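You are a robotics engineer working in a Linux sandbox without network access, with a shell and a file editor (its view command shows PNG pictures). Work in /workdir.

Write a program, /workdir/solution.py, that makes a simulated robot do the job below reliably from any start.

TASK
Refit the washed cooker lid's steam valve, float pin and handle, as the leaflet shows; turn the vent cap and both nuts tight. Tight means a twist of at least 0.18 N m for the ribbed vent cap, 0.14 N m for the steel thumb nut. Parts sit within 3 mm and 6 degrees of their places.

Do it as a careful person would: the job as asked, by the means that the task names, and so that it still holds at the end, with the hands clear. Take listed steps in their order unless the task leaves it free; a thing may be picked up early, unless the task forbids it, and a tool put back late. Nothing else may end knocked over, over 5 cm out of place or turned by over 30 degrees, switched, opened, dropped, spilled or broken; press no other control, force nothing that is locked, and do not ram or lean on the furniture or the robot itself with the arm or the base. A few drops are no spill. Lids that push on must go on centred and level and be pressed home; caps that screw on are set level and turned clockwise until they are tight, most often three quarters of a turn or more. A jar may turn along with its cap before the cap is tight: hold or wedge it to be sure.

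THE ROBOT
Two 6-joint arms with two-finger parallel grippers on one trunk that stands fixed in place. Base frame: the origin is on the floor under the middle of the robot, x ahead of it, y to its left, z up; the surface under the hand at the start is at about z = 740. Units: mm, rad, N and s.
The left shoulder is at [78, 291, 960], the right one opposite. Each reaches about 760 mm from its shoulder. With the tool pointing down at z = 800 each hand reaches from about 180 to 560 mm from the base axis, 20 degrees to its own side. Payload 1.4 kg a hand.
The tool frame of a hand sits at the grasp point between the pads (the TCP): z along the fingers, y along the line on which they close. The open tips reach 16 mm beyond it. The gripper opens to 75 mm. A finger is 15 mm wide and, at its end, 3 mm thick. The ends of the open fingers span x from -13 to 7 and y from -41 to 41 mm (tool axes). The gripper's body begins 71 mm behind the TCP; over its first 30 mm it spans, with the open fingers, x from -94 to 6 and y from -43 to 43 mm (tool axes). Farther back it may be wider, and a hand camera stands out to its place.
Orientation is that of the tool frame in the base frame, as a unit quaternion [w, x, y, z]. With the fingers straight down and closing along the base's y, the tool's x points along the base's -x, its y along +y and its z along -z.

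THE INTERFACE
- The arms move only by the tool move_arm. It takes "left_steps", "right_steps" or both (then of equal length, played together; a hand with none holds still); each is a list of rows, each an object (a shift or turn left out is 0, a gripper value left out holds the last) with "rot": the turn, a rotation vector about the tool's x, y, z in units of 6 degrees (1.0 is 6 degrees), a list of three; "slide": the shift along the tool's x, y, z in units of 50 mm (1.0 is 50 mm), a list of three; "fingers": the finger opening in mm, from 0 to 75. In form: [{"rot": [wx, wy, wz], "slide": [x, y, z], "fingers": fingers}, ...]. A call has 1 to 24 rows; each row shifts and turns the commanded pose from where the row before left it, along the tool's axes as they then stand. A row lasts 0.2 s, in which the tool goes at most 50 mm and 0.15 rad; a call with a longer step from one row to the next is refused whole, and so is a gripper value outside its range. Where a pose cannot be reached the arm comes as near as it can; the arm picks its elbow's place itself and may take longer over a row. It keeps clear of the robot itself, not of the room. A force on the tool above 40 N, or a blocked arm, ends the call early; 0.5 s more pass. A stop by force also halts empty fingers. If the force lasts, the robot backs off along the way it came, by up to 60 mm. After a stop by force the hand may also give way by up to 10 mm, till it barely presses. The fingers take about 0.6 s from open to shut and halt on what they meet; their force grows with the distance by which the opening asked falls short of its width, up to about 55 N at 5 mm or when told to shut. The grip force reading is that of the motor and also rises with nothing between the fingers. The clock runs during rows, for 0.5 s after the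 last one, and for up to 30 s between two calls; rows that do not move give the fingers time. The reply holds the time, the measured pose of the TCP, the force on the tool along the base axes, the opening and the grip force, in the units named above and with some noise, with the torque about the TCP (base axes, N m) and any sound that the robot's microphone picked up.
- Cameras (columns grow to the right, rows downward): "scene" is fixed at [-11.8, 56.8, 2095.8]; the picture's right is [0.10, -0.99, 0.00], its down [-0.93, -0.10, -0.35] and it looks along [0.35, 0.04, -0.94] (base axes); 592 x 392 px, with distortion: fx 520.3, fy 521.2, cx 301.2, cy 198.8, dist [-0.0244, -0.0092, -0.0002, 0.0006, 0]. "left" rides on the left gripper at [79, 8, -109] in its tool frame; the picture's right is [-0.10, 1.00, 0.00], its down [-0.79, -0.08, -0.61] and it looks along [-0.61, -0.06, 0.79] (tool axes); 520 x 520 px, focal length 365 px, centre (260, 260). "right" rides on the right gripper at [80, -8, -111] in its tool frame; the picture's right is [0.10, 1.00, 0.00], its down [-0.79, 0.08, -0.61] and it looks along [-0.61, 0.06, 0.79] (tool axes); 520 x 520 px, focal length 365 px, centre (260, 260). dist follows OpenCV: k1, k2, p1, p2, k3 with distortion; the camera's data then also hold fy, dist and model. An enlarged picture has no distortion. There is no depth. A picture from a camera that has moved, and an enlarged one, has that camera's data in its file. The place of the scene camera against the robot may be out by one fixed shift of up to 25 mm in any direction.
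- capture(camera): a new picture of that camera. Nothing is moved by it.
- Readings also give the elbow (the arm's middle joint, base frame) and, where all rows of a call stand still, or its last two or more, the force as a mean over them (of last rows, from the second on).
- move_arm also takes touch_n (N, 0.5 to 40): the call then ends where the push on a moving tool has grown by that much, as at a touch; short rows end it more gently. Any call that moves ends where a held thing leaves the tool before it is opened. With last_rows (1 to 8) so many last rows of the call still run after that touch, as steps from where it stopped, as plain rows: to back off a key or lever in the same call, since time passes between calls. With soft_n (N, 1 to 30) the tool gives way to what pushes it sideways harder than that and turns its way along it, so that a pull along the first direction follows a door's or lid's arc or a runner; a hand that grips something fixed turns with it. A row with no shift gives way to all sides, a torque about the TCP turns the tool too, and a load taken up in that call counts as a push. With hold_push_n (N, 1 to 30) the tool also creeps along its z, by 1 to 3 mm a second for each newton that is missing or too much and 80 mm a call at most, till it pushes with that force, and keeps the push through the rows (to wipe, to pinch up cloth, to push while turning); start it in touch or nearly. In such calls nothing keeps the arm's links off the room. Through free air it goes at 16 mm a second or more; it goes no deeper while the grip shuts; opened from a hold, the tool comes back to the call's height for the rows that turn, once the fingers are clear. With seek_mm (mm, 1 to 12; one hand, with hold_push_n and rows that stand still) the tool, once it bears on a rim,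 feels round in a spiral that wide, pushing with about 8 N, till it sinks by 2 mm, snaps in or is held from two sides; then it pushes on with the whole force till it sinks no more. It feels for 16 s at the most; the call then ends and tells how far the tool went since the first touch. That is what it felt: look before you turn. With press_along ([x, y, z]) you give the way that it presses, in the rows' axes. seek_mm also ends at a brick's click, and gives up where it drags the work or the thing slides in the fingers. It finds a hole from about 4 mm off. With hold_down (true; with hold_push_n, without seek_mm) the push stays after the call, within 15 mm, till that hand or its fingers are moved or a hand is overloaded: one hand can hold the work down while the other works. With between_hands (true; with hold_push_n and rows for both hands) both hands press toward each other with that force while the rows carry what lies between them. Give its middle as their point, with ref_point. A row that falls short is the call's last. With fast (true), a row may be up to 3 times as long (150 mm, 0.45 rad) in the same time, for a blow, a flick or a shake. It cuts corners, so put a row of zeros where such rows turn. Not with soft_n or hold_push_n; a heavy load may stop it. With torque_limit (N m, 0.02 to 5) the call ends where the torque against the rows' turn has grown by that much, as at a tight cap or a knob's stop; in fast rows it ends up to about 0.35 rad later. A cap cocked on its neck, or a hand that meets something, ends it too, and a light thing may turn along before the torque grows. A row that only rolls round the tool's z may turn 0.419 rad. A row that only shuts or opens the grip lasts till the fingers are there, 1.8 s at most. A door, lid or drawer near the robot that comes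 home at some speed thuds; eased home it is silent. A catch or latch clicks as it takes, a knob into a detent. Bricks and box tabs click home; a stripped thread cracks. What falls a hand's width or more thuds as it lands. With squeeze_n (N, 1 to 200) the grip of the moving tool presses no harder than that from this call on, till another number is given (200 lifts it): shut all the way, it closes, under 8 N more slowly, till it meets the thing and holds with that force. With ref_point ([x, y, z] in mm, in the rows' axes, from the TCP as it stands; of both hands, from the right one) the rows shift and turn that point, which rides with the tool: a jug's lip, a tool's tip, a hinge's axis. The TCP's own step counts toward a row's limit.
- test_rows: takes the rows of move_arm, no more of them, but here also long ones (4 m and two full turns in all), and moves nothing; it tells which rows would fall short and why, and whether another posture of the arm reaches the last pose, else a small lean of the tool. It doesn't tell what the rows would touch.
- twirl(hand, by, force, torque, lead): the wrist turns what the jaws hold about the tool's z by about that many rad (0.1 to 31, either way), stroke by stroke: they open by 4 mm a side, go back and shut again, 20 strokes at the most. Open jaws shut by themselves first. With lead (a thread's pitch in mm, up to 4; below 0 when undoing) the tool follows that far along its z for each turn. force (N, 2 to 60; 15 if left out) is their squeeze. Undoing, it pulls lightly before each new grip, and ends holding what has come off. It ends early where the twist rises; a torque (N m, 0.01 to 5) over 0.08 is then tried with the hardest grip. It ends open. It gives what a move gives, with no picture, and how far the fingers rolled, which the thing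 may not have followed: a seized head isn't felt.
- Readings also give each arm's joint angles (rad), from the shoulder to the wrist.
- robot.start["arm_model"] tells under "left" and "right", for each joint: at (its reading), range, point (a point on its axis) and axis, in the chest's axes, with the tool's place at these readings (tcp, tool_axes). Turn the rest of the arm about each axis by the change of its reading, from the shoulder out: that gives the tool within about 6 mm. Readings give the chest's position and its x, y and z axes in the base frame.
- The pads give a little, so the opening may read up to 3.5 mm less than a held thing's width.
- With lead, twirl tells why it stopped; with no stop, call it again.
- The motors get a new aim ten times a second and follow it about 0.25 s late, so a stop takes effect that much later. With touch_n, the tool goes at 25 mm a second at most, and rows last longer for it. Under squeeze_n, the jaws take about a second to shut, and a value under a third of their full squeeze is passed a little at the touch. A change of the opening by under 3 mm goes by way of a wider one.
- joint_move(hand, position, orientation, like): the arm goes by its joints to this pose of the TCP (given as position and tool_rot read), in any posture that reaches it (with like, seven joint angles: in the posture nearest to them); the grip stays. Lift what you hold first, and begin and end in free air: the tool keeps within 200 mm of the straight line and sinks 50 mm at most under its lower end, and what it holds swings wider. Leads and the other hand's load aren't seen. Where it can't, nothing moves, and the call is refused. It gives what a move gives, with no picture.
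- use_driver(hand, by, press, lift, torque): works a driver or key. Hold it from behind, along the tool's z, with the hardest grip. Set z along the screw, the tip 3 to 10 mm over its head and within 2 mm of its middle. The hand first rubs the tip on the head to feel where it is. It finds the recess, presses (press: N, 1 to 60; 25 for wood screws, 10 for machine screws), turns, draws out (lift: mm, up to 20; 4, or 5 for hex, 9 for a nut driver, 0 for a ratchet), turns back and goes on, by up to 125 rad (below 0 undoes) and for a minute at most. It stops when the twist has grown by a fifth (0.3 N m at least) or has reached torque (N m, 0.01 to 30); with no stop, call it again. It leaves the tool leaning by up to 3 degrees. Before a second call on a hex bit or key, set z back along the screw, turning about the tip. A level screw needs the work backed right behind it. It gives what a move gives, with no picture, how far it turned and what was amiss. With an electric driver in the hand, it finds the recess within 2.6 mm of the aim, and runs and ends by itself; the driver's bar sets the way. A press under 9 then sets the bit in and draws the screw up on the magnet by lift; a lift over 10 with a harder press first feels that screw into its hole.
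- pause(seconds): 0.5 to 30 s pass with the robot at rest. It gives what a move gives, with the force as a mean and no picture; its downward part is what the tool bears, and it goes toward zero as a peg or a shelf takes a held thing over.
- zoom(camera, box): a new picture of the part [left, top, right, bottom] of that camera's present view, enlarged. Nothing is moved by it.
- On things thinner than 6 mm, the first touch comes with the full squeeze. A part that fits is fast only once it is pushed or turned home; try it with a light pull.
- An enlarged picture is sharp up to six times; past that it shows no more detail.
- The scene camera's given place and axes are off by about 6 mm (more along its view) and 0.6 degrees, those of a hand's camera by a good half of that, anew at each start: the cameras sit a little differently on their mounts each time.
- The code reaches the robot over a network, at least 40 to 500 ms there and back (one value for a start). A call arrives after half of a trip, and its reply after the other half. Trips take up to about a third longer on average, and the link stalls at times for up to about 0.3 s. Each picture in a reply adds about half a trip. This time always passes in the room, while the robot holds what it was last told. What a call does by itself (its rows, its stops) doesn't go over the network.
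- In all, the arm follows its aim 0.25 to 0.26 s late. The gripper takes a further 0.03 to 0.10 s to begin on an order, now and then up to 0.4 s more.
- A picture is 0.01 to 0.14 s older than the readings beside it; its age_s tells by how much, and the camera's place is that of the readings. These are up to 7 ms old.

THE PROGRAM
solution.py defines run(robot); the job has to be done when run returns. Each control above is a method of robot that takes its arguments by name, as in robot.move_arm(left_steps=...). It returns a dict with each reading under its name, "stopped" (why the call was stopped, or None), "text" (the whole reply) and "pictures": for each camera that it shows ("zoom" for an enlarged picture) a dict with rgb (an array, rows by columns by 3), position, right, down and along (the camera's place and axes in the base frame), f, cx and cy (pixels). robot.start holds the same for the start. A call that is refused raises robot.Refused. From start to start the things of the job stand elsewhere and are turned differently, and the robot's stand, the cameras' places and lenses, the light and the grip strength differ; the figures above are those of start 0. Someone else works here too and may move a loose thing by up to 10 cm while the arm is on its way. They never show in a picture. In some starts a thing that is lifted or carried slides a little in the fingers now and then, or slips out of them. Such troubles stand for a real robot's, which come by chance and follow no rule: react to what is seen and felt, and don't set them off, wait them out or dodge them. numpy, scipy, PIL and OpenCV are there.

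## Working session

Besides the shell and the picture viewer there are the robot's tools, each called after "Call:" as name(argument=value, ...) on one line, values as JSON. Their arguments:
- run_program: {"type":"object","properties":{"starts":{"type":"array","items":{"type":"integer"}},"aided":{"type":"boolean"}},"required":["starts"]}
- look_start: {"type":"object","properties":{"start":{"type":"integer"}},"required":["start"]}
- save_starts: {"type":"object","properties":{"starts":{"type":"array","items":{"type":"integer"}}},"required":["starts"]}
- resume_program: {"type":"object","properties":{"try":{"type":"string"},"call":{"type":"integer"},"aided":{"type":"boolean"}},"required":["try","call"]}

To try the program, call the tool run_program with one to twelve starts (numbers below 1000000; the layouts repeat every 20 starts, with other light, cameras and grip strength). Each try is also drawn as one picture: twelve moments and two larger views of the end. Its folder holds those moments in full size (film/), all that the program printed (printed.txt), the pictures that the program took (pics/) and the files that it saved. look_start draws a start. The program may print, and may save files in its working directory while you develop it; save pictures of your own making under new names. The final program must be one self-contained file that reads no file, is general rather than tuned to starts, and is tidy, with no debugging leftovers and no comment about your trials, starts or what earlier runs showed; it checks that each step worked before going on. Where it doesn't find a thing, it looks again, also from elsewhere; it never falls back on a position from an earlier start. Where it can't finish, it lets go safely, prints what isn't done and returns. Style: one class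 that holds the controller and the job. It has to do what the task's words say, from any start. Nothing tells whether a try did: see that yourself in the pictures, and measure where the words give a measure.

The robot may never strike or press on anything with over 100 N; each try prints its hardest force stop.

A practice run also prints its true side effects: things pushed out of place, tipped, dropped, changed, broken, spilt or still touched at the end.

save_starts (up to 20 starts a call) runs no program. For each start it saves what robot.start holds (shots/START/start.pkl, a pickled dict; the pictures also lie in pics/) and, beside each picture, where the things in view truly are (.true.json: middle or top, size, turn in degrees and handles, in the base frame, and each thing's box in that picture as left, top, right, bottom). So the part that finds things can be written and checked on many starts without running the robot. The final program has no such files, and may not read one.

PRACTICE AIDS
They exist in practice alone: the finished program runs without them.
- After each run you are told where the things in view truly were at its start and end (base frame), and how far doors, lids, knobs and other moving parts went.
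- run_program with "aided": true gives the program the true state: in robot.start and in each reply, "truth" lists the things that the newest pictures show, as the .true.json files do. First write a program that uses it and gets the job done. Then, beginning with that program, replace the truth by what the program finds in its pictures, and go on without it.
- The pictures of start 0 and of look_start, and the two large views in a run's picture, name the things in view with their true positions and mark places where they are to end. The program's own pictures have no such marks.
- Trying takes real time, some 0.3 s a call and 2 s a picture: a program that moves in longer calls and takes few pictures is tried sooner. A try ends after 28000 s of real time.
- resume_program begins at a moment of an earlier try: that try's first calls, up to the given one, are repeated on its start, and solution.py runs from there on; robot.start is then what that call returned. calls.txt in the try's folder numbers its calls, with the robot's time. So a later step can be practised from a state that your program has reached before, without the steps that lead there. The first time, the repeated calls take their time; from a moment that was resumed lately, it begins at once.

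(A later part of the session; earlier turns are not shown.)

```bash
cd /workdir; cat src/20_arm.py src/30_see.py
```

```text
class Setback(Exception):
    """A step did not go as planned."""


class LidFitter:
    """The controller and the job."""

    def __init__(self, robot):
        self.robot = robot
        self.reply = robot.start
        self.random = np.random.default_rng(0)
        self.lid = None
        self.parts = part_list()
        self.arms = [Record(name=name, side=side, base=shift(60, 300 * side, robot.start['chest position'][Z]),
                            errors=np.zeros(18), eye_error=np.eye(4), sightings=[], sag=np.zeros(6), held=None, hold=None)
                     for name, side in SIDE.items()]
        self.take(robot.start)
        for arm in self.arms:
            picture = robot.start['pictures'][arm.name]
            arm.aim, arm.mount = arm.read, inv(arm.read) @ self.camera_pose(picture)
            arm.lens = Record(f=picture['f'], centre=np.array([picture['cx'], picture['cy']]), size=len(picture['rgb']))

    # Kinematics. The readings are off by the arm's errors; poses are true ones unless named otherwise.

    @staticmethod
    def forward(arm, joints):
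        """The tool's pose at these joint angles, for an arm without errors."""
        swing, shoulder, elbow, pitch, yaw, roll = np.moveaxis(joints, -1, 0)
        return (arm.base @ spin(Z, -arm.side * swing) @ shift(20, 0, 0) @ spin(Y, shoulder) @ shift(0, 0, UPPER_ARM)
                @ spin(Y, elbow - np.pi / 2) @ shift(*FOREARM) @ spin(Y, pitch) @ shift(WRIST_LINK, 0, 0)
                @ spin(Z, arm.side * (yaw - np.pi / 2)) @ spin(X, -arm.side * roll) @ spin(Y, np.pi / 2)
                @ shift(*WRIST_TO_TCP))

    @staticmethod
    def inverse(arm, pose):
        """The joint angles for this pose of the tool; out of reach, the elbow is straight."""
        wrist = inv(arm.base) @ pose @ inv(shift(*WRIST_TO_TCP)) @ spin(Y, -np.pi / 2)
        swing = np.arctan2(wrist[..., Y, 3], wrist[..., X, 3])
        wrist = spin(Z, -swing) @ wrist
        slope = np.arctan2(-wrist[..., Z, X], wrist[..., X, X])
        yaw = np.arcsin(np.clip(wrist[..., Y, X], -1, 1))
        roll = np.arctan2(-wrist[..., Y, Z], wrist[..., Y, Y])
        out = wrist[..., X, 3] - 20 - WRIST_LINK * np.cos(slope)
        up = wrist[..., Z, 3] + WRIST_LINK * np.sin(slope)
        fore = norm(FOREARM)
        bend = np.arccos(np.clip((out ** 2 + up ** 2 - UPPER_ARM ** 2 - fore ** 2) / (2 * UPPER_ARM * fore), -1, 1))
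        shoulder = np.arctan2(out, up) - np.arctan2(fore * np.sin(bend), UPPER_ARM + fore * np.cos(bend))
        elbow = bend + np.arctan2(FOREARM[Z], FOREARM[X])
        return np.stack([-arm.side * swing, shoulder, elbow, slope - shoulder - elbow + np.pi / 2,
                         np.pi / 2 + arm.side * yaw, -arm.side * roll], axis=-1)

    def true_pose(self, arm, joints, errors=None):
        """Where the tool truly is when the joints read like this."""
        errors = arm.errors if errors is None else errors
        return (nudge(arm.base, errors[12:]) @ inv(arm.base) @ self.forward(arm, joints + errors[:6])
                @ nudge(np.eye(4), errors[6:12]))

    def joints_for(self, arm, pose):
        """What the joints read when the tool truly is at this pose."""
        ideal = arm.base @ inv(nudge(arm.base, arm.errors[12:])) @ pose @ inv(nudge(np.eye(4), arm.errors[6:12]))
        return self.inverse(arm, ideal) - arm.errors[:6]

    def reading_for(self, arm, pose):
        return self.forward(arm, self.joints_for(arm, pose))

    def tool(self, arm):
        return self.true_pose(arm, self.inverse(arm, arm.read))

    def leeway(self, arm, poses):
        """How far the joints stay from their stops, and the elbow from being straight, at these poses."""
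        joints = self.joints_for(arm, poses)
        room = np.minimum(joints - JOINT_LOW, JOINT_HIGH - joints)
        room[..., 2] -= 0.2 + abs(arm.errors[2])
        return room.min(axis=-1) - 0.06

    @staticmethod
    def pointing(heading, tilt):
        """The tool with its fingers level, pointing down and by tilt toward the heading."""
        return spin(Z, heading) @ spin(Y, np.pi - tilt)

    @staticmethod
    def bearing(arm, point):
        return np.arctan2(point[Y] - arm.base[Y, 3], point[X] - arm.base[X, 3])

    # Motion.

    def take(self, reply):
        self.reply = reply
        for arm in self.arms:
            w, x, y, z = reply[f'{arm.name}_tool_rot']
            arm.read = frame(Rotation.from_quat([x, y, z, w]).as_matrix(), reply[f'{arm.name}_position'])
            arm.opening = reply[f'{arm.name}_opening']

    def send(self, arm, aims, fingers=None, rest=2, **options):
        """Leads the commanded pose through these aims, a row each. Returns why it stopped, if it did."""
        aims = list(aims) or [arm.aim]
        aims += aims[-1:] * rest
        for first in range(0, len(aims), 24):
            rows = []
            for aim in aims[first:first + 24]:
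                step = offset(np.eye(4), inv(arm.aim) @ aim)
                rows.append({'rot': (step[:3] / (6 * DEG)).tolist(), 'slide': (step[3:] / 50).tolist()})
                arm.aim = aim
            if fingers is not None and first == 0:
                rows[0]['fingers'] = float(np.clip(fingers, 0, OPEN))
            self.take(self.robot.move_arm(**{f'{arm.name}_steps': rows}, **options))
            if self.reply['stopped']:
                arm.aim = arm.read
                return self.reply['stopped']
        return None

    def grip(self, arm, opening, **options):
        return self.send(arm, [], opening, **options)

    @staticmethod
    def paced(poses, pace):
        """Picks the ends of rows from a finely drawn path, slower at both its ends."""
        steps = offset(poses[:-1], poses[1:])
        way = np.r_[0, np.cumsum(np.maximum(norm(steps[:, 3:], axis=1), 330 * norm(steps[:, :3], axis=1)))]
        rows = int(np.ceil(way[-1] / pace)) + 2
        strides = np.minimum(np.minimum(np.arange(rows), np.arange(rows)[::-1]) + 1, 2)
        return poses[np.minimum(np.searchsorted(way, np.cumsum(strides) / strides.sum() * way[-1]), len(way) - 1)]

    def travel(self, arm, goal, fingers=None):
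        """Takes the hand through free air to a pose, in an arch no higher than the things below call for."""
        start, end = self.inverse(arm, arm.aim), self.joints_for(arm, goal)
        share = np.linspace(0, 1, 601)[:, None]
        across = np.clip(1.3 * share - 0.15, 0, 1)
        arch = np.minimum(1, 4 * np.minimum(share, 1 - share)) * [0, -1, 0, 1, 0, 0]
        opening = max(arm.opening, fingers or 0)
        for height in (0, 0.04, 0.08, 0.12, 0.17, 0.23, 0.3, 0.4):
            path = np.clip(start + across * (end - start) + height * arch, JOINT_LOW, JOINT_HIGH)
            room = self.clearance(self.true_pose(arm, path[::10]), opening, arm.held, arm.hold)
            if room.min() > min(12, room[0] - 1, room[-1] - 1):
                break
        stopped = self.send(arm, self.paced(self.forward(arm, path), 28 if arm.held else 42), fingers, rest=3)
        if stopped:
            raise Setback(f'the {arm.name} arm was stopped on its way: {stopped}')
        self.settle(arm)

    def settle(self, arm):
        for _ in range(5):
            before = arm.read
            self.take(self.robot.pause(seconds=0.5))
            if norm(offset(before, arm.read)[3:]) < 0.6:
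                return

    def follow(self, arm, poses, fingers=None, rest=1, **options):
        """Leads the tool through these poses, each joint by as much more as friction holds it back."""
        joints = self.joints_for(arm, np.array(poses))
        steps = np.diff(joints, axis=0, prepend=self.inverse(arm, arm.read)[None])
        lead = PLAY * np.clip(steps / 0.002, -1, 1)
        aims = np.vstack([self.inverse(arm, arm.aim), joints + arm.sag + lead])
        rows = [self.forward(arm, np.linspace(one, other, int(np.abs(other - one).max() / 0.055) + 2)[1:])
                for one, other in zip(aims, aims[1:])]
        stopped = self.send(arm, np.vstack(rows), fingers, rest, **options)
        if stopped and not options:
            raise Setback(f'the {arm.name} hand was stopped: {stopped}')
        return stopped

    def glide(self, arm, goal, pace=7.0, **options):
        """Takes the tool straight to the goal."""
        start = self.tool(arm)
        step = offset(start, goal)
        rows = int(max(norm(step[3:]), 200 * norm(step[:3])) / pace) + 1
        return self.follow(arm, [nudge(start, step * (k + 1) / rows) for k in range(rows)], **options)

    def steer(self, arm, goal, across, up, tries=4):
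        """Brings the tool through free air to within these distances of the goal, learning how the joints sag."""
        for _ in range(tries):
            self.glide(arm, goal)
            miss = offset(self.tool(arm), goal)
            lack = self.joints_for(arm, goal) - self.inverse(arm, arm.read)
            self.log('   steer', miss / self.spread(1, 1), 'sag', arm.sag * 1e3)
            arm.sag = np.clip(arm.sag + 0.4 * np.clip(lack, -0.008, 0.008), -0.025, 0.025)
            if norm(miss[3:5]) < across and abs(miss[5]) < up:
                return True
        return False

    def call_on(self, arm):
        """Clears the way for this arm by parking the other."""
        for other in self.arms:
            if other is not arm:
                self.park(other)

    def park(self, arm):
        if np.abs(self.inverse(arm, arm.read) - PARKED).max() > 0.1:
            self.travel(arm, self.true_pose(arm, PARKED))

    # Pictures, and fitting figures to their edges.

    @staticmethod
    def camera_pose(picture):
        return frame(np.array([picture['right'], picture['down'], picture['along']]).T, picture['position'])

    def look(self, arm, point=None, span=0.0):
        """A picture from the hand: its whole view, or span mm round a point, enlarged."""
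        eye, lens = arm.eye_error @ arm.mount, arm.lens
        tool = self.tool(arm)
        if point is None:
            picture = self.robot.capture(camera=arm.name)['pictures'][arm.name]
        else:
            spot = apply(inv(tool @ eye), point)[0]
            half = float(np.clip(lens.f * span / 2 / max(spot[Z], 1), lens.size / 12, lens.size / 2))
            u, v = np.clip(lens.centre + lens.f * spot[:2] / max(spot[Z], 1), half, lens.size - half).tolist()
            picture = self.robot.zoom(camera=arm.name, box=[u - half, v - half, u + half, v + half])['pictures']['zoom']
        view = Record(rgb=picture['rgb'], f=picture['f'], centre=np.array([picture['cx'], picture['cy']]) - 0.5,
                      pose=tool @ eye, tool=tool, joints=self.inverse(arm, arm.read), opening=arm.opening, maps={})
        view.mask = self.gripper_mask(view)
        return view

    @staticmethod
    def pixels(view, points):
        seen = apply(inv(view.pose), points)
        return view.centre + view.f * seen[:, :2] / np.maximum(seen[:, 2:], 1)

    def gripper_mask(self, view):
        """The part of the picture that the gripper covers."""
        mask = np.zeros(view.rgb.shape[:2], np.uint8)
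        hulls = [[(x, y, z) for x in (-96, 8) for y in (-62, 62) for z in (-66, -100)]]
        for side in (1, -1):
            rings = [[(x, side * (view.opening / 2 + y), z) for x in (front, back) for y in (-0.7, thick)]
                     for z, front, back, thick in FINGER]
            hulls += [lower + upper for lower, upper in zip(rings, rings[1:])]
        for hull in hulls:
            corners = np.clip(self.pixels(view, apply(view.tool, hull)), -2e4, 2e4).astype(np.int32)
            cv2.fillConvexPoly(mask, cv2.convexHull(corners), 1)
        return cv2.dilate(mask, np.ones((7, 7), np.uint8)) > 0

    @staticmethod
    def hidden(shape, points, eye):
        """Which points the figure hides from the eye; all in the figure's frame."""
        rays, covered = unit(eye - points) + 1e-12, np.zeros(len(points), bool)

        def passage(low, high):
            a, b = (low - points) / rays, (high - points) / rays
            return np.maximum(np.minimum(a, b).max(axis=1), 0), np.maximum(a, b).min(axis=1)

        for box in shape.blocks:
            core = box.half - 0.3 * box.bevel - 0.2
            enter, leave = passage(box.pose[:3, 3] - core, box.pose[:3, 3] + core)
            covered |= leave > enter
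        if shape.ball:
            nearest = -(points * rays).sum(axis=1)
            covered |= (nearest > 0) & (norm(points + nearest[:, None] * rays, axis=1) < shape.ball - 0.2)
        for lathe in shape.lathes:
            radius, top = lathe.profile[:, :2].max(axis=0)
            enter, leave = passage(lathe.origin + (-radius, -radius, lathe.floor), lathe.origin + (radius, radius, top))
            i = np.flatnonzero((leave > enter) & ~covered)
            way = enter[i, None] + (leave - enter)[i, None] * np.linspace(0, 1, 40)
            probes = points[i, None] + way[..., None] * rays[i, None] - lathe.origin
            row = np.clip((probes[..., Z] - lathe.floor) * 10 + 0.5, 0, lathe.section.shape[0] - 1)
            column = np.minimum(np.hypot(probes[..., X], probes[..., Y]) * 10 + 0.5, lathe.section.shape[1] - 1)
            covered[i] = lathe.section[row.astype(int), column.astype(int)].any(axis=1)
        return covered

    @staticmethod
    def contours(shape, eye):
        """The figure's weighted edge lines, with its silhouette as the eye sees it."""
        lines = list(shape.lines)
        if shape.ball:
            ray, ratio = unit(eye), shape.ball / norm(eye)
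            across = unit(np.cross(ray, (0.3, 0.1, 1)))
            circle = arc(0, 0, shape.ball * ratio, shape.ball * np.sqrt(1 - ratio ** 2))
            lines.append((circle @ np.array([across, np.cross(ray, across), ray]), 1))
        for box in shape.blocks:
            middles = box.pose[:3, 3] + BOX_EDGES * (box.half - box.bevel)
            runs = 1 - np.abs(BOX_EDGES)
            normals = unit(np.cross(runs, eye - middles))
            normals *= np.sign((normals * BOX_EDGES).sum(axis=1, keepdims=True))
            ends = middles + box.bevel * normals + np.multiply.outer((-1, 1), runs * (box.half - box.bevel))
            lines += zip(ends.swapaxes(0, 1), (normals * BOX_EDGES >= 0).all(axis=1))
        for lathe in shape.lathes:
            x, y, z = eye - lathe.origin
            for (r0, z0, _, weight), (r1, z1, _, _) in zip(lathe.profile, lathe.profile[1:]):
                if weight:
                    cosine = (r0 + (r1 - r0) / (z1 - z0) * (z - z0)) / max(np.hypot(x, y), 1e-6)
                    for a in np.arctan2(y, x) + np.arccos(np.clip(cosine, -1, 1)) * np.array([1, -1]):
                        flank = [(r * np.cos(a), r * np.sin(a), height) for r, height in ((r0, z0), (r1, z1))]
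                        lines.append((lathe.origin + flank, weight * (abs(cosine) < 1)))
        return lines

    def edge_marks(self, view, shape, pose, gap=5, screens=()):
        """Visible edge points about gap pixels apart: their places, pixels, normals and weights."""
        eye = apply(inv(pose), view.pose[:3, 3])[0]
        stride = gap * norm(eye) / view.f
        marks = []
        for line, weight in self.contours(shape, eye):
            if not weight:
                continue
            pieces = np.diff(line, axis=0)
            way = np.r_[0, np.cumsum(norm(pieces, axis=1))]
            count = max(1, round(way[-1] / stride))
            at = (np.arange(count) + 0.5) * way[-1] / count
            i = np.searchsorted(way, at) - 1
            along = unit(pieces[i])
            marks.append(np.column_stack([line[i] + along * (at - way[i])[:, None], along, np.full(count, weight)]))
        marks = np.vstack(marks)
        places = apply(pose, marks[:, :3])
        spots = self.pixels(view, places)
        i = np.flatnonzero(((spots > 3) & (spots < len(view.rgb) - 4)).all(axis=1))
        if view.mask is not None:
            i = i[~view.mask[spots[i, 1].astype(int), spots[i, 0].astype(int)]]
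        for screen, at in ((shape, pose), *screens):
            i = i[~self.hidden(screen, apply(inv(at), places[i]), apply(inv(at), view.pose[:3, 3])[0])]
        runs = self.pixels(view, places[i] + 0.1 * stride * marks[i, 3:6] @ pose[:3, :3].T) - spots[i]
        weights = marks[i, 6] * np.minimum(1, norm(runs, axis=1) * 10 / gap)
        return places[i], spots[i], unit(runs)[:, ::-1] * (1, -1), weights

    @staticmethod
    def gradients(view, scale):
        """The picture's colour gradients and edge directions, shrunk by scale."""
        if scale not in view.maps:
            size = len(view.rgb) // scale
            image = np.log(view.rgb[:size * scale, :size * scale].astype(np.float32) + 25)
            image = cv2.GaussianBlur(cv2.resize(image, (size, size), interpolation=cv2.INTER_AREA), (0, 0), 1)
            dx, dy = cv2.Scharr(image, -1, 1, 0, scale=1 / 32), cv2.Scharr(image, -1, 0, 1, scale=1 / 32)
            xx, yy, xy = (dx * dx).mean(axis=2), (dy * dy).mean(axis=2), (dx * dy).mean(axis=2)
            noise = max(0.012 ** 2, 9 * float(np.median(xx + yy)))
            directions = np.dstack([xx - yy, 2 * xy]) / (xx + yy + noise)[..., None]
            view.maps[scale] = Record(dx=dx, dy=dy, noise=noise, directions=directions)
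        return view.maps[scale]

    def scan(self, view, shape, pose, reach, scale, screens=()):
        """Slides the outline over the picture by up to reach pixels. Returns the best match and its pose."""
        places, spots, normals, weights = self.edge_marks(view, shape, pose, 3 * scale, screens)
        if len(weights) < 6:
            return -1.0, pose
        n = int(np.ceil(reach / scale))
        directions = np.pad(self.gradients(view, scale).directions, ((n + 1, n + 1), (n + 1, n + 1), (0, 0)))
        votes = np.column_stack([normals[:, 0] ** 2 - normals[:, 1] ** 2, 2 * normals[:, 0] * normals[:, 1]])
        votes = (votes * weights[:, None] / (weights.sum() + 3)).astype(np.float32)
        away = np.linspace(-1, 1, 2 * n + 1, dtype=np.float32) ** 2
        match = -0.05 * (away + away[:, None])
        for (x, y), vote in zip(np.round((spots + 0.5) / scale + 0.5).astype(int), votes):
            match += directions[y:y + 2 * n + 1, x:x + 2 * n + 1] @ vote
        y, x = np.unravel_index(match.argmax(), match.shape)
        depth = apply(inv(view.pose), places)[:, Z].mean()
        return match[y, x], shift(*view.pose[:3, :2] @ (x - n, y - n) * scale * depth / view.f) @ pose

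    def nearest_edges(self, view, spots, normals, reach):
        """For each mark, the pixels along its normal to the likeliest edge, and how clear that edge is."""
        scale = max(1, int(reach / 6))
        maps = self.gradients(view, scale)
        way = np.arange(-reach - scale, reach + scale + 0.01, 0.5 * scale)
        dx = dy = 0
        for aside in (-1.2 * scale, 0, 1.2 * scale):
            probes = (spots + aside * normals[:, ::-1] * (1, -1))[:, None] + way[:, None] * normals[:, None]
            probes = ((probes + 0.5) / scale - 0.5).astype(np.float32)
            dx = dx + cv2.remap(maps.dx, probes, None, cv2.INTER_LINEAR, borderMode=cv2.BORDER_REPLICATE) / 3
            dy = dy + cv2.remap(maps.dy, probes, None, cv2.INTER_LINEAR, borderMode=cv2.BORDER_REPLICATE) / 3
        across = ((dx * normals[:, None, :1] + dy * normals[:, None, 1:]) ** 2).mean(axis=2)
        along = (dx * dx + dy * dy).mean(axis=2) - across
        strength = np.sqrt(across)
        before, here, after = strength[:, :-2], strength[:, 1:-1], strength[:, 2:]
        at = way[1:-1] + 0.25 * scale * (before - after) / np.minimum(before - 2 * here + after, -1e-9)
        clear = (np.maximum(across - 3 * along, 0) / (across + maps.noise / 2))[:, 1:-1]
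        clear *= (here > before) & (here >= after)
        rank = clear * (1 + here / (here.max(axis=1, keepdims=True) + 1e-9)) * np.exp(-0.5 * (at / (0.6 * reach)) ** 2)
        best = np.arange(len(spots)), rank.argmax(axis=1)
        return np.clip(at[best], -2 * reach, 2 * reach), clear[best]

    def refine(self, sights, pose, guess, spread, screens=(), reaches=(12, 8, 5, 3, 2, 2)):
        """Draws a pose onto the edges in (view, figure) pairs, held by a guess with that spread.

        The fit's score is the share of the outline that lies on edges.
        """
        prior = np.diag(1 / np.square(spread))
        for reach in reaches:
            rows = []
            for view, shape in sights:
                places, spots, normals, weights = self.edge_marks(view, shape, pose, 5, screens)
                if len(weights) > 2:
                    seen = apply(inv(view.pose), places)
                    pull = np.column_stack([normals, -(normals * seen[:, :2]).sum(axis=1) / seen[:, Z]])
                    pull = pull * view.f / seen[:, 2:] @ view.pose[:3, :3].T
                    rows.append(np.column_stack([np.cross(places - pose[:3, 3], pull), pull, weights,
                                                 *self.nearest_edges(view, spots, normals, reach)]))
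            if not rows:
                return Record(pose=pose, score=0.0, marks=0.0, certainty=prior)
            rows = np.vstack(rows)
            slopes, (weights, misses, clear) = rows[:, :6], rows[:, 6:].T
            astray, step = offset(guess, pose), np.zeros(6)
            for width in (0.8, 0.5, 0.35, 0.35):
                trust = weights * clear / (1 + ((misses - slopes @ step) / (width * reach)) ** 2) ** 2 / reach ** 2
                certainty = (slopes * trust[:, None]).T @ slopes + prior
                step = np.linalg.solve(certainty, slopes.T @ (trust * misses) - prior @ astray)
            pose = nudge(pose, step)
        hits = weights * clear * np.exp(-0.5 * ((misses - slopes @ step) / 1.2) ** 2)
        return Record(pose=pose, score=hits.sum() / (weights.sum() + 3), marks=weights.sum(), certainty=certainty)

    def locate(self, view, shape, guesses, spread, tries=1, screens=(), reach=None, keep=2):
        """The best fit of a figure near any of the guessed poses, each also tried turned at random."""
        found = []
        for guess in guesses:
            ray = guess[:3, 3] - view.pose[:3, 3]
            pixels = (reach or 2.5 * max(spread[3:])) * view.f / norm(ray)
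            scale = int(np.clip(pixels / 25, 2, 5))
            for k in range(tries):
                step = self.random.normal(size=6) * spread * (k > 0)
                step[3:] = unit(ray) * (unit(ray) @ step[3:])
                found.append((*self.scan(view, shape, nudge(guess, step), min(pixels, 260), scale, screens), guess))
        found.sort(key=lambda match: -match[0])
        fits = [self.refine([(view, shape)], pose, guess, spread, screens) for _, pose, guess in found[:keep]]
        return max(fits, key=lambda fit: fit.score)

    @staticmethod
    def spread(degrees, mm):
        return np.r_[np.broadcast_to(degrees, 3) * DEG, np.broadcast_to(mm, 3)]
```

```bash
cd /workdir; cat src/40_room.py src/50_plan.py src/60_hand.py src/90_tail.py
```

```text
    # The room, as solids to keep clear of.

    def fixtures(self):
        """The things that stay where they are, each with its pose."""
        ground = [block((-500, -2000, 0), (2000, 2000, TABLE_Z)), block((-500, -420, 0), (150, 420, 905))]
        if self.lid is None:
            return [(np.eye(4), solid) for solid in ground]
        table, board = TABLE_Z - PLATE_Z, BOARD_Z - PLATE_Z
        leaflet = block((0, -150, 0), (20, 410, 350))
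        leaflet.pose = shift(200, 0, table) @ spin(Y, 37 * DEG) @ leaflet.pose
        work = [block((*BOARD[0], table), (*BOARD[1], board)), block((-102, -126, table), (102, 126, board + 4)),
                block((-98, -34, table), (98, 34, -6)), block((-34, -123, table), (34, 123, -6)),
                block((-85, -110, table), (85, 110, 0)), drum(*NECK, 21.5, 0, 16), drum(*GUIDE, 9.5, 0, 13), leaflet]
        work += [drum(*place, 3, 0, 18) for place in STUDS]
        work += [drum(x, y, 13, table, board + height) for x, y, height in HOLDERS]
        return [(np.eye(4), solid) for solid in ground] + [(self.lid, solid) for solid in work]

    def solids(self, leave_out=None):
        return self.fixtures() + [(part.pose, solid) for part in self.parts for solid in part.solids
                                  if part.pose is not None and part is not leave_out]

    @staticmethod
    def distances(points, solids):
        """From each point to the nearest of the solids; below 0 inside one."""
        nearest = np.full(points.shape[:-1], 50.0 + 55.0)
        low, high = points.reshape(-1, 3).min(axis=0), points.reshape(-1, 3).max(axis=0)
        for pose, solid in solids:
            pose = pose @ solid.pose
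            if norm(np.clip(pose[:3, 3], low, high) - pose[:3, 3]) < norm(solid.half) + 50:
                local = np.abs((points - pose[:3, 3]) @ pose[:3, :3])
                if solid.round:
                    local = np.stack([np.hypot(local[..., X], local[..., Y]), local[..., Z]], axis=-1)
                beyond = local - solid.half
                nearest = np.minimum(nearest, norm(np.maximum(beyond, 0), axis=-1) + np.minimum(beyond.max(axis=-1), 0))
        return nearest

    def clearance(self, poses, opening, part=None, hold=None, extra=()):
        """The room round the hand at each pose. The part is no obstacle; with a hold, it rides along."""
        points = gripper_points(opening)
        if hold is not None:
            points = np.vstack([points, np.pad(apply(hold, part.points[::3]), ((0, 0), (0, 1)))])
        solids = self.solids(part) + list(extra)
        return (self.distances(apply(poses, points[:, :3]), solids) - points[:, 3]).min(axis=-1)

    def vantages(self, arm, point, distance, headings, tilts, cants=0.0):
        """Poses from which the camera sees the point at that distance, beyond the fingertips."""
        spot = apply(arm.eye_error @ arm.mount, distance * unit(np.array([0, -0.33, 1])))[0]
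        return (shift(*point) @ self.pointing(self.bearing(arm, point) + headings, tilts) @ spin(X, cants)
                @ shift(*-spot))

    # Calibration.

    def find_lid(self, arm):
        """Looks over the table for the lid, which from then on gives the measure for all places."""
        for x, y, tilt in ((530, 0, 15), (620, 0, 25), (440, 0, 10), (530, 200, 15), (530, -200, 15), (530, 0, 30)):
            self.travel(arm, self.vantages(arm, (x, y, PLATE_Z), 370, 0.0, tilt * DEG), OPEN)
            view = self.look(arm)
            fit = self.locate(view, LID, [shift(x, y, PLATE_Z)], self.spread((5, 5, 6), 45), 70, reach=250, keep=4)
            fit = self.refine([(view, LID)], fit.pose, fit.pose, self.spread(8, 100))
            if fit.score > 0.55 and fit.marks > 80:
                errors = self.fit_errors(arm, [self.sighting(view, fit)], lid_known=False)
                seen = self.true_pose(arm, view.joints, errors) @ inv(view.tool) @ fit.pose
                self.lid = shift(seen[X, 3], seen[Y, 3], PLATE_Z)
                arm.sightings.append(self.sighting(view, fit))
                arm.errors = self.fit_errors(arm, arm.sightings)
                return
        raise Setback('the lid is not to be seen')

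    def sighting(self, view, fit):
        """What a fit of the lid tells about the arm, weighted by the fit's and the arm's scatter."""
        lever = np.eye(6)
        lever[3:, :3] = np.cross(fit.pose[:3, 3] - view.tool[:3, 3], np.eye(3))
        scatter = inv(fit.certainty) + lever @ np.diag(self.spread(0.12, 0.5) ** 2) @ lever.T
        return Record(joints=view.joints, lid=inv(view.pose) @ fit.pose, weight=inv(np.linalg.cholesky(scatter)))

    def misfit(self, arm, sightings, errors, lid_known=True):
        joints, lids, weights = (np.array([getattr(s, key) for s in sightings]) for key in ('joints', 'lid', 'weight'))
        seen = self.true_pose(arm, joints, errors) @ arm.eye_error @ arm.mount @ lids
        lid = self.lid if lid_known else shift(seen[0, X, 3], seen[0, Y, 3], PLATE_Z)
        return np.einsum('nij,nj->ni', weights, offset(lid, seen))

    def fit_errors(self, arm, sightings, lid_known=True):
        def misses(scaled):
            miss = self.misfit(arm, sightings, scaled * ARM_SPREAD, lid_known).ravel()
            return np.r_[miss / (1 + (miss / 4) ** 2) ** 0.25, scaled]
        return least_squares(misses, arm.errors / ARM_SPREAD).x * ARM_SPREAD

    def calibrate(self, arm):
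        """Learns the arm's errors from views of the lid, and the camera's seat from views of the fingers."""
        self.call_on(arm)
        if self.lid is None:
            self.find_lid(arm)
        views = []
        for attempt in range(18):
            known = len(arm.sightings)
            self.travel(arm, self.fresh_vantage(arm, [view.joints for view in views]), (OPEN, OPEN, 24)[attempt % 3])
            views.append(self.look(arm))
            spread, tries = [(self.spread(4, 30), 70), (self.spread(2, 12), 30), (self.spread(1, 6), 10)][
                (known > 0) + (known > 2)]
            fit = self.locate(views[-1], LID, [self.lid], spread, tries, keep=3)
            fit = self.refine([(views[-1], LID)], fit.pose, fit.pose, self.spread(8, 100), reaches=(5, 3, 2, 2))
            if fit.score > 0.55 and fit.marks > 80:
                arm.sightings.append(self.sighting(views[-1], fit))
                arm.errors = self.fit_errors(arm, arm.sightings)
            agreeing = norm(self.misfit(arm, arm.sightings, arm.errors), axis=1) < 5 if arm.sightings else []
            if sum(agreeing) >= 8:
                arm.sightings = [sighting for sighting, good in zip(arm.sightings, agreeing) if good]
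                self.fit_fingers(arm, views)
                arm.errors = self.fit_errors(arm, arm.sightings)
                return
        raise Setback(f'the {arm.name} arm could not be calibrated')

    def fresh_vantage(self, arm, earlier):
        """A view of the lid in a posture unlike the earlier ones; nearer and bolder once the arm is known."""
        bold = min(1.0, (len(arm.sightings) + 0.5) / 3)
        headings, tilts, cants = self.random.uniform((-70, -25, -20), (70, 22, 20), (200, 3)).T * bold * DEG
        poses = self.vantages(arm, self.lid[:3, 3], 350 - 70 * bold, headings, tilts + 18 * DEG, cants)
        fitness = np.minimum(self.leeway(arm, poses) - 0.1, (self.clearance(poses, OPEN) - 30) / 100)
        joints = self.joints_for(arm, poses) * (1, 1, 1, 1, 1.5, 0.6)
        novelty = norm(joints[:, None] - np.array(earlier) * (1, 1, 1, 1, 1.5, 0.6), axis=2).min(axis=1) if earlier else 0
        return poses[np.argmax(novelty + 20 * np.minimum(fitness, 0))]

    def fit_fingers(self, arm, views):
        views = views + [self.look(arm, apply(self.tool(arm), (0, 0, 0)), arm.opening + 30)]
        sights = [(Record(**{**vars(view), 'pose': arm.mount, 'mask': None}), finger_figure(view.opening))
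                  for view in views]
        spread = self.spread(0.5, 3)
        starts = [self.locate(view, shape, [np.eye(4)], spread, 6) for view, shape in sights[:4]]
        fit = self.refine(sights, max(starts, key=lambda start: start.score).pose, np.eye(4), spread,
                          reaches=(8, 5, 3, 2, 2))
        if fit.score < 0.35:
            raise Setback(f'the {arm.name} fingers are not to be made out')
        arm.eye_error = inv(fit.pose)

    def centre_on_robot(self):
        """Shifts all places so that the two arms' bases are off by as little as can be."""
        away = np.mean([arm.errors[15:17] for arm in self.arms], axis=0)
        self.lid = shift(*-away, 0) @ self.lid
        for arm in self.arms:
            arm.errors[15:17] -= away

    # Planning: which hand takes a part how, and whether it must be set down on the way.

    def ratings(self, arm, part, pose, gap):
        """How well the hand can be at each grasp (rows) of each likeness (columns) of the part at this pose."""
        tools = pose @ part.likenesses @ part.grasps[:, None]
        leeway = np.minimum(self.leeway(arm, tools), self.leeway(arm, shift(0, 0, 35) @ tools) + 0.05)
        room = np.full(leeway.shape, -1.0)
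        own = [] if part.round else [(pose, solid) for solid in part.solids]
        for width in np.unique(part.widths):
            able = (leeway > 0) & (part.widths == width)[:, None] & (tools[..., Z, Z] < -0.5)
            for back in (0, 25):
                if able.any():
                    room_here = self.clearance(tools[able] @ shift(0, 0, -back), min(OPEN, width + 2 * gap), part,
                                               extra=own)
                    room[able] = np.minimum(room[able], room_here) if back else room_here
                    able &= room > 0.7
        roll = np.abs(self.joints_for(arm, tools)[..., 5])
        rating = 1.2 * np.sqrt(np.clip(leeway / 0.25, 0, 1))
        return np.where(room > 0.7, rating + np.minimum(room, 3) / 3 - 0.15 * roll - 2.2, -np.inf)

    def station(self, part, pose, gap=7.0):
        """A pose of the part, with each hand's best likeness and its rating for each grasp."""
        ratings = np.array([self.ratings(arm, part, pose, gap) for arm in self.arms])
        return Record(pose=pose, likeness=ratings.argmax(axis=2), rating=ratings.max(axis=2))

    def link(self, part, start, end):
        """The best move of the part from one station to another."""
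        values = start.rating + end.rating + part.merits
        hand, grasp = np.unravel_index(values.argmax(), values.shape)
        return Record(value=values[hand, grasp], arm=self.arms[hand], width=part.widths[grasp], end=end,
                      grasp=part.likenesses[start.likeness[hand, grasp]] @ part.grasps[grasp],
                      tool=end.pose @ part.likenesses[end.likeness[hand, grasp]] @ part.grasps[grasp])

    def ground_under(self, points):
        """The height of the table, board or lid at these places."""
        local = apply(inv(self.lid), points)[:, :2]
        on_board = ((local > BOARD[0]) & (local < BOARD[1])).all(axis=1)
        return np.select([(np.abs(local) < (85, 110)).all(axis=1), (np.abs(local) < (102, 126)).all(axis=1), on_board],
                         [PLATE_Z, BOARD_Z + 4, BOARD_Z], TABLE_Z)

    @staticmethod
    def resting(part, attitude, x, y, ground):
        """The part in this attitude, with its middle over (x, y) and its lowest point on the ground."""
        points = apply(attitude, part.points)
        middle = (points.min(axis=0) + points.max(axis=0)) / 2
        return shift(x - middle[X], y - middle[Y], ground - points[:, Z].min()) @ attitude

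    def free_spots(self, part, count):
        """Flat, free places near the robot where the part can be set down."""
        x, y = grid(np.arange(320, 620, 20), np.arange(-360, 440, 20))
        size = np.hypot(*part.points[:, :2].T).max()
        spots = np.column_stack([x, y, np.zeros(len(x))])
        spots[:, Z] = self.ground_under(spots)
        around = spots[:, None] + arc(0, 0, 0, size + 12, pieces=12)
        flat = (self.ground_under(around.reshape(-1, 3)).reshape(len(spots), -1) == spots[:, 2:]).all(axis=1)
        things = [(pose, solid) for pose, solid in self.solids(part) if solid.half.max() < 200]
        room = self.distances(spots + (0, 0, 8), things) - size
        costs = np.hypot(x - 375, 0.3 * y) + 4 * np.maximum(45 - room, 0) + 1e4 * (~flat | (room < 12))
        chosen = []
        for _ in range(count):
            chosen.append(spots[costs.argmin()])
            costs = costs + 1e3 * (norm(spots - chosen[-1], axis=1) < 130)
        return chosen

    def plan(self, part):
        """The first move on the best way of the part to its seat."""
        start, seat = self.station(part, part.pose), self.station(part, self.lid @ part.seat @ shift(0, 0, 1), 4.0)
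        direct = self.link(part, start, seat)
        direct.final = True
        if direct.value > -2.3:
            return direct
        headings = np.arange(0, 360, 30) * DEG
        attitudes = list(spin(Z, headings[:1 if part.round else 6]))
        if lean(part.pose) > 45 * DEG:
            attitudes += list(spin(Z, headings) @ spin(Y if part.round else X, np.pi / 2))
        stops = [self.station(part, self.resting(part, attitude, *spot))
                 for spot in self.free_spots(part, 4 if len(attitudes) < 7 else 2) for attitude in attitudes]
        onward = np.array([self.link(part, stop, seat).value for stop in stops])
        between = np.array([[self.link(part, one, other).value for other in stops] for one in stops])
        for _ in range(3):
            onward = np.maximum(onward, (between + onward).max(axis=1) - 1)
        moves = [self.link(part, start, stop) for stop in stops]
        values = [move.value + rest - 1 for move, rest in zip(moves, onward)]
        if max(values) > direct.value:
            return Record(final=False, **vars(moves[int(np.argmax(values))]))
        if not np.isfinite(direct.value):
            raise Setback(f'no hand can take the {part.name} where it lies')
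        return direct

    # Picking up and putting down.

    def log(self, *words):
        pass

    def middle(self, part, pose):
        return apply(pose, (part.points.min(axis=0) + part.points.max(axis=0)) / 2)[0]

    def span(self, part):
        return 1.15 * norm(np.ptp(part.points, axis=0)) + 14

    def screens(self, but=None):
        """The figures that may hide something on the lid."""
        return [(part.shape, part.pose) for part in self.parts if part.done and part is not but]

    def align(self, part, pose, near):
        """The likeness of a part's pose that is nearest to another pose of it."""
        if not part.round:
            poses = pose @ part.likenesses
            return poses[norm(offset(near, poses)[:, :3], axis=1).argmin()]
        if part.shape.ball:
            return frame(near[:3, :3], pose[:3, 3])
        axis = np.cross(near[:3, Z], pose[:3, Z])
        turn = unit(axis) * np.arctan2(norm(axis), near[:3, Z] @ pose[:3, Z])
        return nudge(near, np.r_[turn, pose[:3, 3] - near[:3, 3]])

    def pick(self, part, move):
        arm, opening = move.arm, min(OPEN, move.width + 14)
        self.call_on(arm)
        self.travel(arm, shift(0, 0, 30) @ part.pose @ move.grasp @ shift(0, 0, -25), OPEN)
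        view = self.look(arm, self.middle(part, part.pose), self.span(part) + 10)
        fit = self.locate(view, part.shape, [part.pose], self.spread(1.5, (4, 4, 1.5)), 4, reach=15)
        self.log('hover', part.name, round(fit.score, 2), offset(part.pose, fit.pose) / self.spread(1, 1))
        if fit.score < 0.45:
            part.pose = None
            raise Setback(f'the {part.name} is not where it was')
        level = self.align(part, frame(part.pose[:3, :3], fit.pose[:3, 3]), part.pose)
        part.pose = level if part.round else fit.pose
        goal = part.pose @ move.grasp
        self.grip(arm, opening, rest=0)
        self.steer(arm, goal @ shift(0, 0, -25), 2, 3, 2)
        self.steer(arm, goal @ shift(0, 0, -8), 1.5, 2, 2)
        self.steer(arm, goal, 1.2, 1.2)
        arm.held, arm.hold = part, inv(self.tool(arm)) @ part.pose
        self.grip(arm, 0, squeeze_n=200)
        self.log('gripped', arm.opening, self.reply[f'{arm.name}_finger_force'])
        if abs(arm.opening + 1 - move.width) > 4:
            raise Setback(f'the fingers missed the {part.name}')
        part.pose = None
        self.glide(arm, shift(0, 0, 35) @ self.tool(arm))
        self.check_hold(arm)

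    def check_hold(self, arm, view=None):
        """Measures how the part sits in the fingers."""
        part = arm.held
        view = view or self.look(arm, self.middle(part, self.tool(arm) @ arm.hold), self.span(part))
        inner = Record(**{**vars(view), 'pose': inv(view.tool) @ view.pose, 'mask': None if part.round else view.mask})
        fit = self.locate(inner, part.shape, [arm.hold], self.spread((1, 3, 1), (2.5, 1.5, 2.5)), 5)
        self.log('hold', part.name, round(fit.score, 2), offset(arm.hold, fit.pose) / self.spread(1, 1), fit.pose[:3, 3])
        if fit.score < 0.35:
            raise Setback(f'the {part.name} is not to be seen in the fingers')
        arm.hold = fit.pose

    def tool_for(self, arm, target, near):
        """The tool's pose, turned much like near, that brings what it holds to the target."""
        return self.align(arm.held, target, near @ arm.hold) @ inv(arm.hold)

    def sight_seat(self, arm, lid):
        """Measures the held part and the lid from one standpoint; returns the lid's pose as seen from there."""
        part = arm.held
        held, seat = self.middle(part, self.tool(arm) @ arm.hold), (lid @ part.seat)[:3, 3]
        views = [self.look(arm), self.look(arm, (held + seat) / 2, self.span(part) + norm(held - seat))]
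        self.check_hold(arm, views[1])
        screens = self.screens() + [(part.shape, views[1].tool @ arm.hold)]
        spread = self.spread(0.4, 2.5)
        first = self.refine([(views[0], LID)], lid, self.lid, spread, screens)
        fit = self.refine([(view, LID) for view in views], first.pose, self.lid, spread, screens, (6, 4, 3, 2, 2))
        self.log('lid', round(first.score, 2), round(fit.score, 2), offset(self.lid, fit.pose) / self.spread(1, 1))
        if fit.score < 0.35:
            raise Setback('the lid is not to be made out')
        return fit.pose

    def line_up(self, arm, near):
        """Steers the held part to just over its seat. Returns the tool's pose for the seat itself."""
        part, lid = arm.held, self.lid
        over = shift(0, 0, part.mouth + part.berth)
        self.travel(arm, shift(0, 0, 18) @ over @ self.tool_for(arm, lid @ part.seat, near))
        lid = self.sight_seat(arm, lid)
        goal = self.tool_for(arm, lid @ part.seat, near)
        self.steer(arm, shift(0, 0, 8) @ over @ goal, 2, 3, 2)
        for _ in range(3):
            self.steer(arm, over @ goal, 0.7, 2)
            lid = self.sight_seat(arm, lid)
            goal = self.tool_for(arm, lid @ part.seat, near)
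            miss = offset(self.tool(arm) @ arm.hold, goal @ arm.hold)
            self.log('miss', miss / self.spread(1, 1))
            if norm(miss[3:5]) < 1.2 and norm(miss[:3]) < 1.5 * DEG:
                break
        return goal

    def let_go(self, arm, gap=4.0):
        part = arm.held
        part.pose, arm.held, arm.hold = self.tool(arm) @ arm.hold, None, None
        self.grip(arm, arm.opening + 2 + 2 * gap)
        self.glide(arm, self.tool(arm) @ shift(0, 0, -22))
        self.glide(arm, shift(0, 0, 25) @ self.tool(arm), fingers=OPEN)

    def check_seat(self, arm, part):
        seat = self.lid @ part.seat
        views = [self.look(arm), self.look(arm, self.middle(part, seat), self.span(part) + 15)]
        screens = self.screens(part)
        lid = self.refine([(view, LID) for view in views], self.lid, self.lid, self.spread(0.4, 2.5),
                          screens + [(part.shape, seat)])
        fit = self.locate(views[1], part.shape, [lid.pose @ part.seat], self.spread(3, 2.5), 5, screens + [(LID, lid.pose)])
        self.log('seated', part.name, round(lid.score, 2), round(fit.score, 2),
                 offset(lid.pose @ part.seat, fit.pose) / self.spread(1, 1))


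def run(robot):
    LidFitter(robot).run()
```

```bash
cd /workdir; cat dev/t_c.py dev/devmix.py dev/truthinit.py dev/pl.py dev/vv.py
```

```text
import sys,os,re,traceback; sys.path.insert(0,'/workdir/dev')
import devmix,truthinit
def run(robot):
    s=devmix.make(LidFitter,globals())(robot);n=int(re.search(r'start(\d+)',os.getcwd())[1]);V=n//20
    def tr(k): return str([(x['centre'],x['yaw'],x['tilt']) for x in s.truth or [] if k in x['name'].split()])
    try:
        if not s.resume():
            for arm in s.arms[::-1]: s.step='cal';s.calibrate(arm)
            s.centre_on_robot()
            truthinit.init(s,globals(),n,s.lid[:3,3]-(*truthinit.LIDS[n%20],PLATE_Z))
        for part in (s.parts[4:7] if V%2 else s.parts[:4]):
            if part.done: continue
            s.save_state(part.name);s.step=part.name;key=part.name.split()[-1]
            move=s.plan(part);arm=move.arm;h=arm.name;s.log('PLAN',part.name,arm.name,move.final,move.value,lean(move.tool)/DEG)
            s.pick(part,move)
            goal=s.line_up(arm,move.tool)
            def rep(tag):
                lid=s.sight_seat(arm,s.lid);P=s.tool(arm)@arm.hold;G=s.align(part,lid@part.seat,P)
                s.log(tag,offset(G,P)/s.spread(1,1),'lag',offset(arm.read,arm.aim)/s.spread(1,1),'F',np.array(s.reply[h+'_contact_force']),'M',np.array(s.reply[h+'_moment']),tr(key))
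            if part.pitch:
                if part.pitch>2: s.steer(arm,shift(0,0,22)@goal,.7,3,2)
                s.steer(arm,shift(0,0,15)@goal,.6,2);rep('OVER');s.save_state('over',goal=goal)
                s.glide(arm,shift(0,0,4)@goal,3);rep('DOWN')
                s.glide(arm,shift(0,0,-3)@goal,3);rep('DOWN2');s.save_state('down',goal=goal)
                c=(goal@arm.hold)[:3,3]
                def about(a): return shift(*c)@spin(Z,a)@shift(*-c)
                A=np.arange(-120,121,5)*DEG;P=shift(0,0,4)@about(A)@goal
                ok=(s.leeway(arm,P)>0)&(s.clearance(P,move.width+8,part)>0);s.log(A[ok]/DEG)
                lo=A[ok].min();a=0
                while a>lo+1e-3:
                    b=max(lo,a-25*DEG);s.follow(arm,[shift(0,0,-3)@about(x)@goal for x in np.linspace(a,b,6)[1:]]);a=b;rep('TURN %.0f'%(a/DEG))
                s.save_state('turned',goal=goal,a=a)
                break
            s.glide(arm,shift(0,0,-1)@goal,3);rep('DOWN')
            s.let_go(arm);s.check_seat(arm,part);s.log(tr(key));part.done=True;part.pose=s.lid@part.seat
    except Exception: s.log(traceback.format_exc())
    finally: s.flush()
# dev-only mixin: logging, pictures with overlays, checkpoints
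import pickle,time,os,json,numpy as np,cv2
np.set_printoptions(precision=2,suppress=True,linewidth=220)
class Count:
    def __init__(s,robot,owner): s._r=robot;s._o=owner;s.start=robot.start;s.Refused=robot.Refused;s.n=0
    def __getattr__(s,k):
        f=getattr(s._r,k)
        def g(**a):
            r=f(**a);s.n+=1
            if r.get('truth'): s._o.truth=r['truth']
            if k not in('zoom','capture'):
                h=a.get('hand') or ('left' if 'left_steps' in a else 'right')
                if r.get('stopped') or 'sound' in r['text'].lower() or 'hear' in r['text'].lower() or k=='twirl': s._o.log('  CALL',k,'stopped:',r.get('stopped'),'|',[l for l in r['text'].split('\n') if not l.startswith(('left_','right_','chest','clock'))])
            return r
        return g
def make(Base,mod):
  class Dev(Base):
    def __init__(s,robot):
        s.f=open('log.txt','a');s.t0=time.time();s.truth=s.truth0=robot.start.get('truth');s.views=[];s.step='';s.last=None
        os.makedirs('v',exist_ok=True)
        c=Count(robot,s)
        if 'left' not in c.start.get('pictures',{}) or 'right' not in c.start['pictures']: c.start=dict(c.start,pictures=pickle.load(open('/workdir/shots/0/start.pkl','rb'))['pictures'])
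        super().__init__(c)
    def log(s,*a): print(f'[{s.robot.n if hasattr(s,"robot") else 0} {time.time()-s.t0:.0f}s]',*a,file=s.f,flush=True)
    def look(s,arm,point=None,span=0.):
        s.flush();v=super().look(arm,point,span);v.id=s.robot.n;v.arm=arm.name;v.fits=[];v.step=s.step;v.read=arm.read;v.mount=arm.mount;v.reply={k:x for k,x in s.reply.items() if k.startswith(arm.name)};s.last=v;return v
    def flush(s):
        v=s.last
        if v is not None:
            d={k:x for k,x in vars(v).items() if k not in('maps','mask','rgb')};d['png']=cv2.imencode('.png',v.rgb)[1]
            pickle.dump(d,open(f'v/{v.id:04d}.pkl','wb'))
        s.last=None
    def refine(s,sights,pose,guess,spread,screens=(),*a,**k):
        r=super().refine(sights,pose,guess,spread,screens,*a,**k)
        for v,shape in sights:
            if hasattr(v,'fits'):
                name='lid' if shape is mod['LID'] else next((p.name for p in s.parts if p.shape is shape),'other')
                v.fits.append(dict(name=name,pose=r.pose,score=r.score,spots=s.edge_marks(v,shape,r.pose,5,screens)[1].astype(np.float32)))
        return r
    def save_state(s,tag='',**extra):
        s.take(s.robot.pause(seconds=0.5))
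        st=dict(lid=s.lid,arms=s.arms,parts=[{k:x for k,x in vars(p).items()} for p in s.parts],n=s.robot.n,truth0=s.truth0,tag=tag,extra=extra)
        pickle.dump(st,open(f'state_{s.robot.n}_{s.reply["clock"]:.1f}.pkl','wb'));s.log('STATE',s.robot.n,tag)
    def resume(s):
        import glob,re
        s.n=int(re.search(r'start(\d+)',os.getcwd())[1]);s.tag=None;c=s.reply['clock']
        if c<1: return False
        F=glob.glob(f'/workdir/runs/*_start{s.n}/state_*_*.pkl');path=min(F,key=lambda f:abs(float(f[:-4].split('_')[-1])-c))
        s.log('RESUME',path,c)
        st=pickle.load(open(path,'rb'));s.tag=st['tag'];s.extra=st['extra'];s.lid=st['lid'];s.arms=st['arms'];s.robot.n=st['n'];s.truth0=st['truth0']
        for p,d in zip(s.parts,st['parts']):
            for k,x in d.items():
                if k in('pose','done','failures','doubt'): setattr(p,k,x)
        for a in s.arms:
            if a.held is not None: a.held=next(p for p in s.parts if p.name==a.held.name)
        return True
  return Dev
import numpy as np,pickle,json,glob
KEY={'sealing ring':'ring','valve body':'body','valve ball':'ball','vent cap':'cap','float pin':'pin','handle':'handle','left nut':'nut','right nut':'nut'}
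LIDS={0:(565,17),1:(515,-33),2:(515,-133),3:(515,17),4:(615,-33),5:(515,17),6:(515,67),7:(515,-83),8:(615,-83),9:(515,67),10:(515,67),11:(515,-33),12:(515,17),13:(515,-33),14:(515,-83),15:(515,-33),16:(565,-83),17:(515,-83),18:(515,67),19:(515,-83)}
def truth(n):
    t=json.load(open(glob.glob(f'/workdir/shots/{n%20}/pics/*scene.true.json')[0]))
    return t if isinstance(t,list) else next(v for v in t.values() if isinstance(v,list) and v and isinstance(v[0],dict))
def init(s,M,n,off=(0,0,0)):
    """rough part poses from the saved truth"""
    T=truth(n);nuts=sorted([t for t in T if 'nut' in t['name']],key=lambda t:-t['centre'][1]);spin,shift,DEG=M['spin'],M['shift'],M['DEG']
    for p in s.parts:
        t=nuts.pop(0) if 'nut' in p.name else next(t for t in T if KEY[p.name] in t['name'].split())
        tl=t['tilt']*DEG
        A=spin(2,t['yaw']*DEG)@(spin(0,tl) if p.name=='handle' and tl>1 else spin(1,tl if tl>1 and 'ball' not in p.name else 0))
        c=(p.points.min(0)+p.points.max(0))/2
        p.pose=shift(*(np.array(t['centre'])+off))@A@shift(*-c)
import sys,pickle,time;sys.path.insert(0,'/workdir/dev');sys.path.insert(0,'/workdir')
from core import *
import core,truthinit
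np.set_printoptions(precision=2,suppress=True,linewidth=200)
def ht(T): return f"h{np.arctan2(-T[0,1],T[1,1])/DEG:.0f} t{np.arctan2(-T[2,0],-T[2,2])/DEG:.0f}"
for n in map(int,sys.argv[1:]):
    s=LidFitter(Record(start=pickle.load(open(f'/workdir/shots/{n}/start.pkl','rb'))));s.lid=shift(*truthinit.LIDS[n],PLATE_Z);truthinit.init(s,vars(core),n)
    out=[];t0=time.time()
    for p in s.parts:
        o=[]
        for k in range(5):
            try: m=s.plan(p)
            except Setback as e: o.append('FAIL');break
            G=inv(m.end.pose)@m.tool
            o.append(f"{m.arm.name[0]} {m.value:.1f} {ht(p.pose@m.grasp)}>{ht(m.tool)}"+('' if m.final else f" @{m.end.pose[0,3]:.0f},{m.end.pose[1,3]:.0f},{lean(m.end.pose)/DEG:.0f}"))
            p.pose=m.end.pose
            if m.final: break
        p.pose=s.lid@p.seat;out.append(p.name.split()[-1]+': '+' / '.join(o))
    print(n,f'{time.time()-t0:.0f}s',' | '.join(out))
# vv.py run ids(comma, a-b ranges, or regex on step) [cols size] [raw]
import sys,glob,pickle,cv2,numpy as np,re
sys.path.insert(0,'/workdir/dev')
from show import sheet
def rundir(run): return sorted(glob.glob(f'/workdir/runs/{run}'+('' if 'start' in run else '*')))[0]
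def loadv(f):
    d=pickle.load(open(f,'rb'));d['rgb']=cv2.imdecode(d['png'],1);return d
def overlay(d,best=True):
    im=d['rgb'].copy();B={}
    for f in d['fits']:
        if f['name'] not in B or f['score']>=B[f['name']]['score']-.03: B[f['name']]=f
    for f in B.values():
        if f['name']=='other' or f['score']<.3 and len(B)>2: continue
        for p in f['spots']: cv2.circle(im,tuple(np.round(p*8).astype(int)),6,(0,255,0) if f['name']!='lid' else (0,200,255),-1,cv2.LINE_AA,3)
    return im,' '.join(f"{k[:5]}{f['score']:.2f}" for k,f in B.items() if k!='other')
if __name__=='__main__':
    ims,tags=[],[]
    for spec in sys.argv[1].split('+'):
        run,sel=spec.split(':')
        for f in sorted(glob.glob(rundir(run)+'/v/*.pkl')):
            i=int(f[-8:-4])
            if re.fullmatch(r'[\d,\-]+',sel):
                if not any(int(r.split('-')[0])<=i<=int(r.split('-')[-1]) for r in sel.split(',')): continue
                d=loadv(f)
            else:
                d=loadv(f)
                if not re.search(sel,d['step']): continue
            im,t=overlay(d);ims.append(d['rgb'] if 'raw' in sys.argv else im);tags.append(f"{i} {d['arm'][0]} {t}")
    sheet(ims[:48],'/tmp/a.png',int(sys.argv[2]) if len(sys.argv)>2 else 4,int(sys.argv[3]) if len(sys.argv)>3 else 400,tags)
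```

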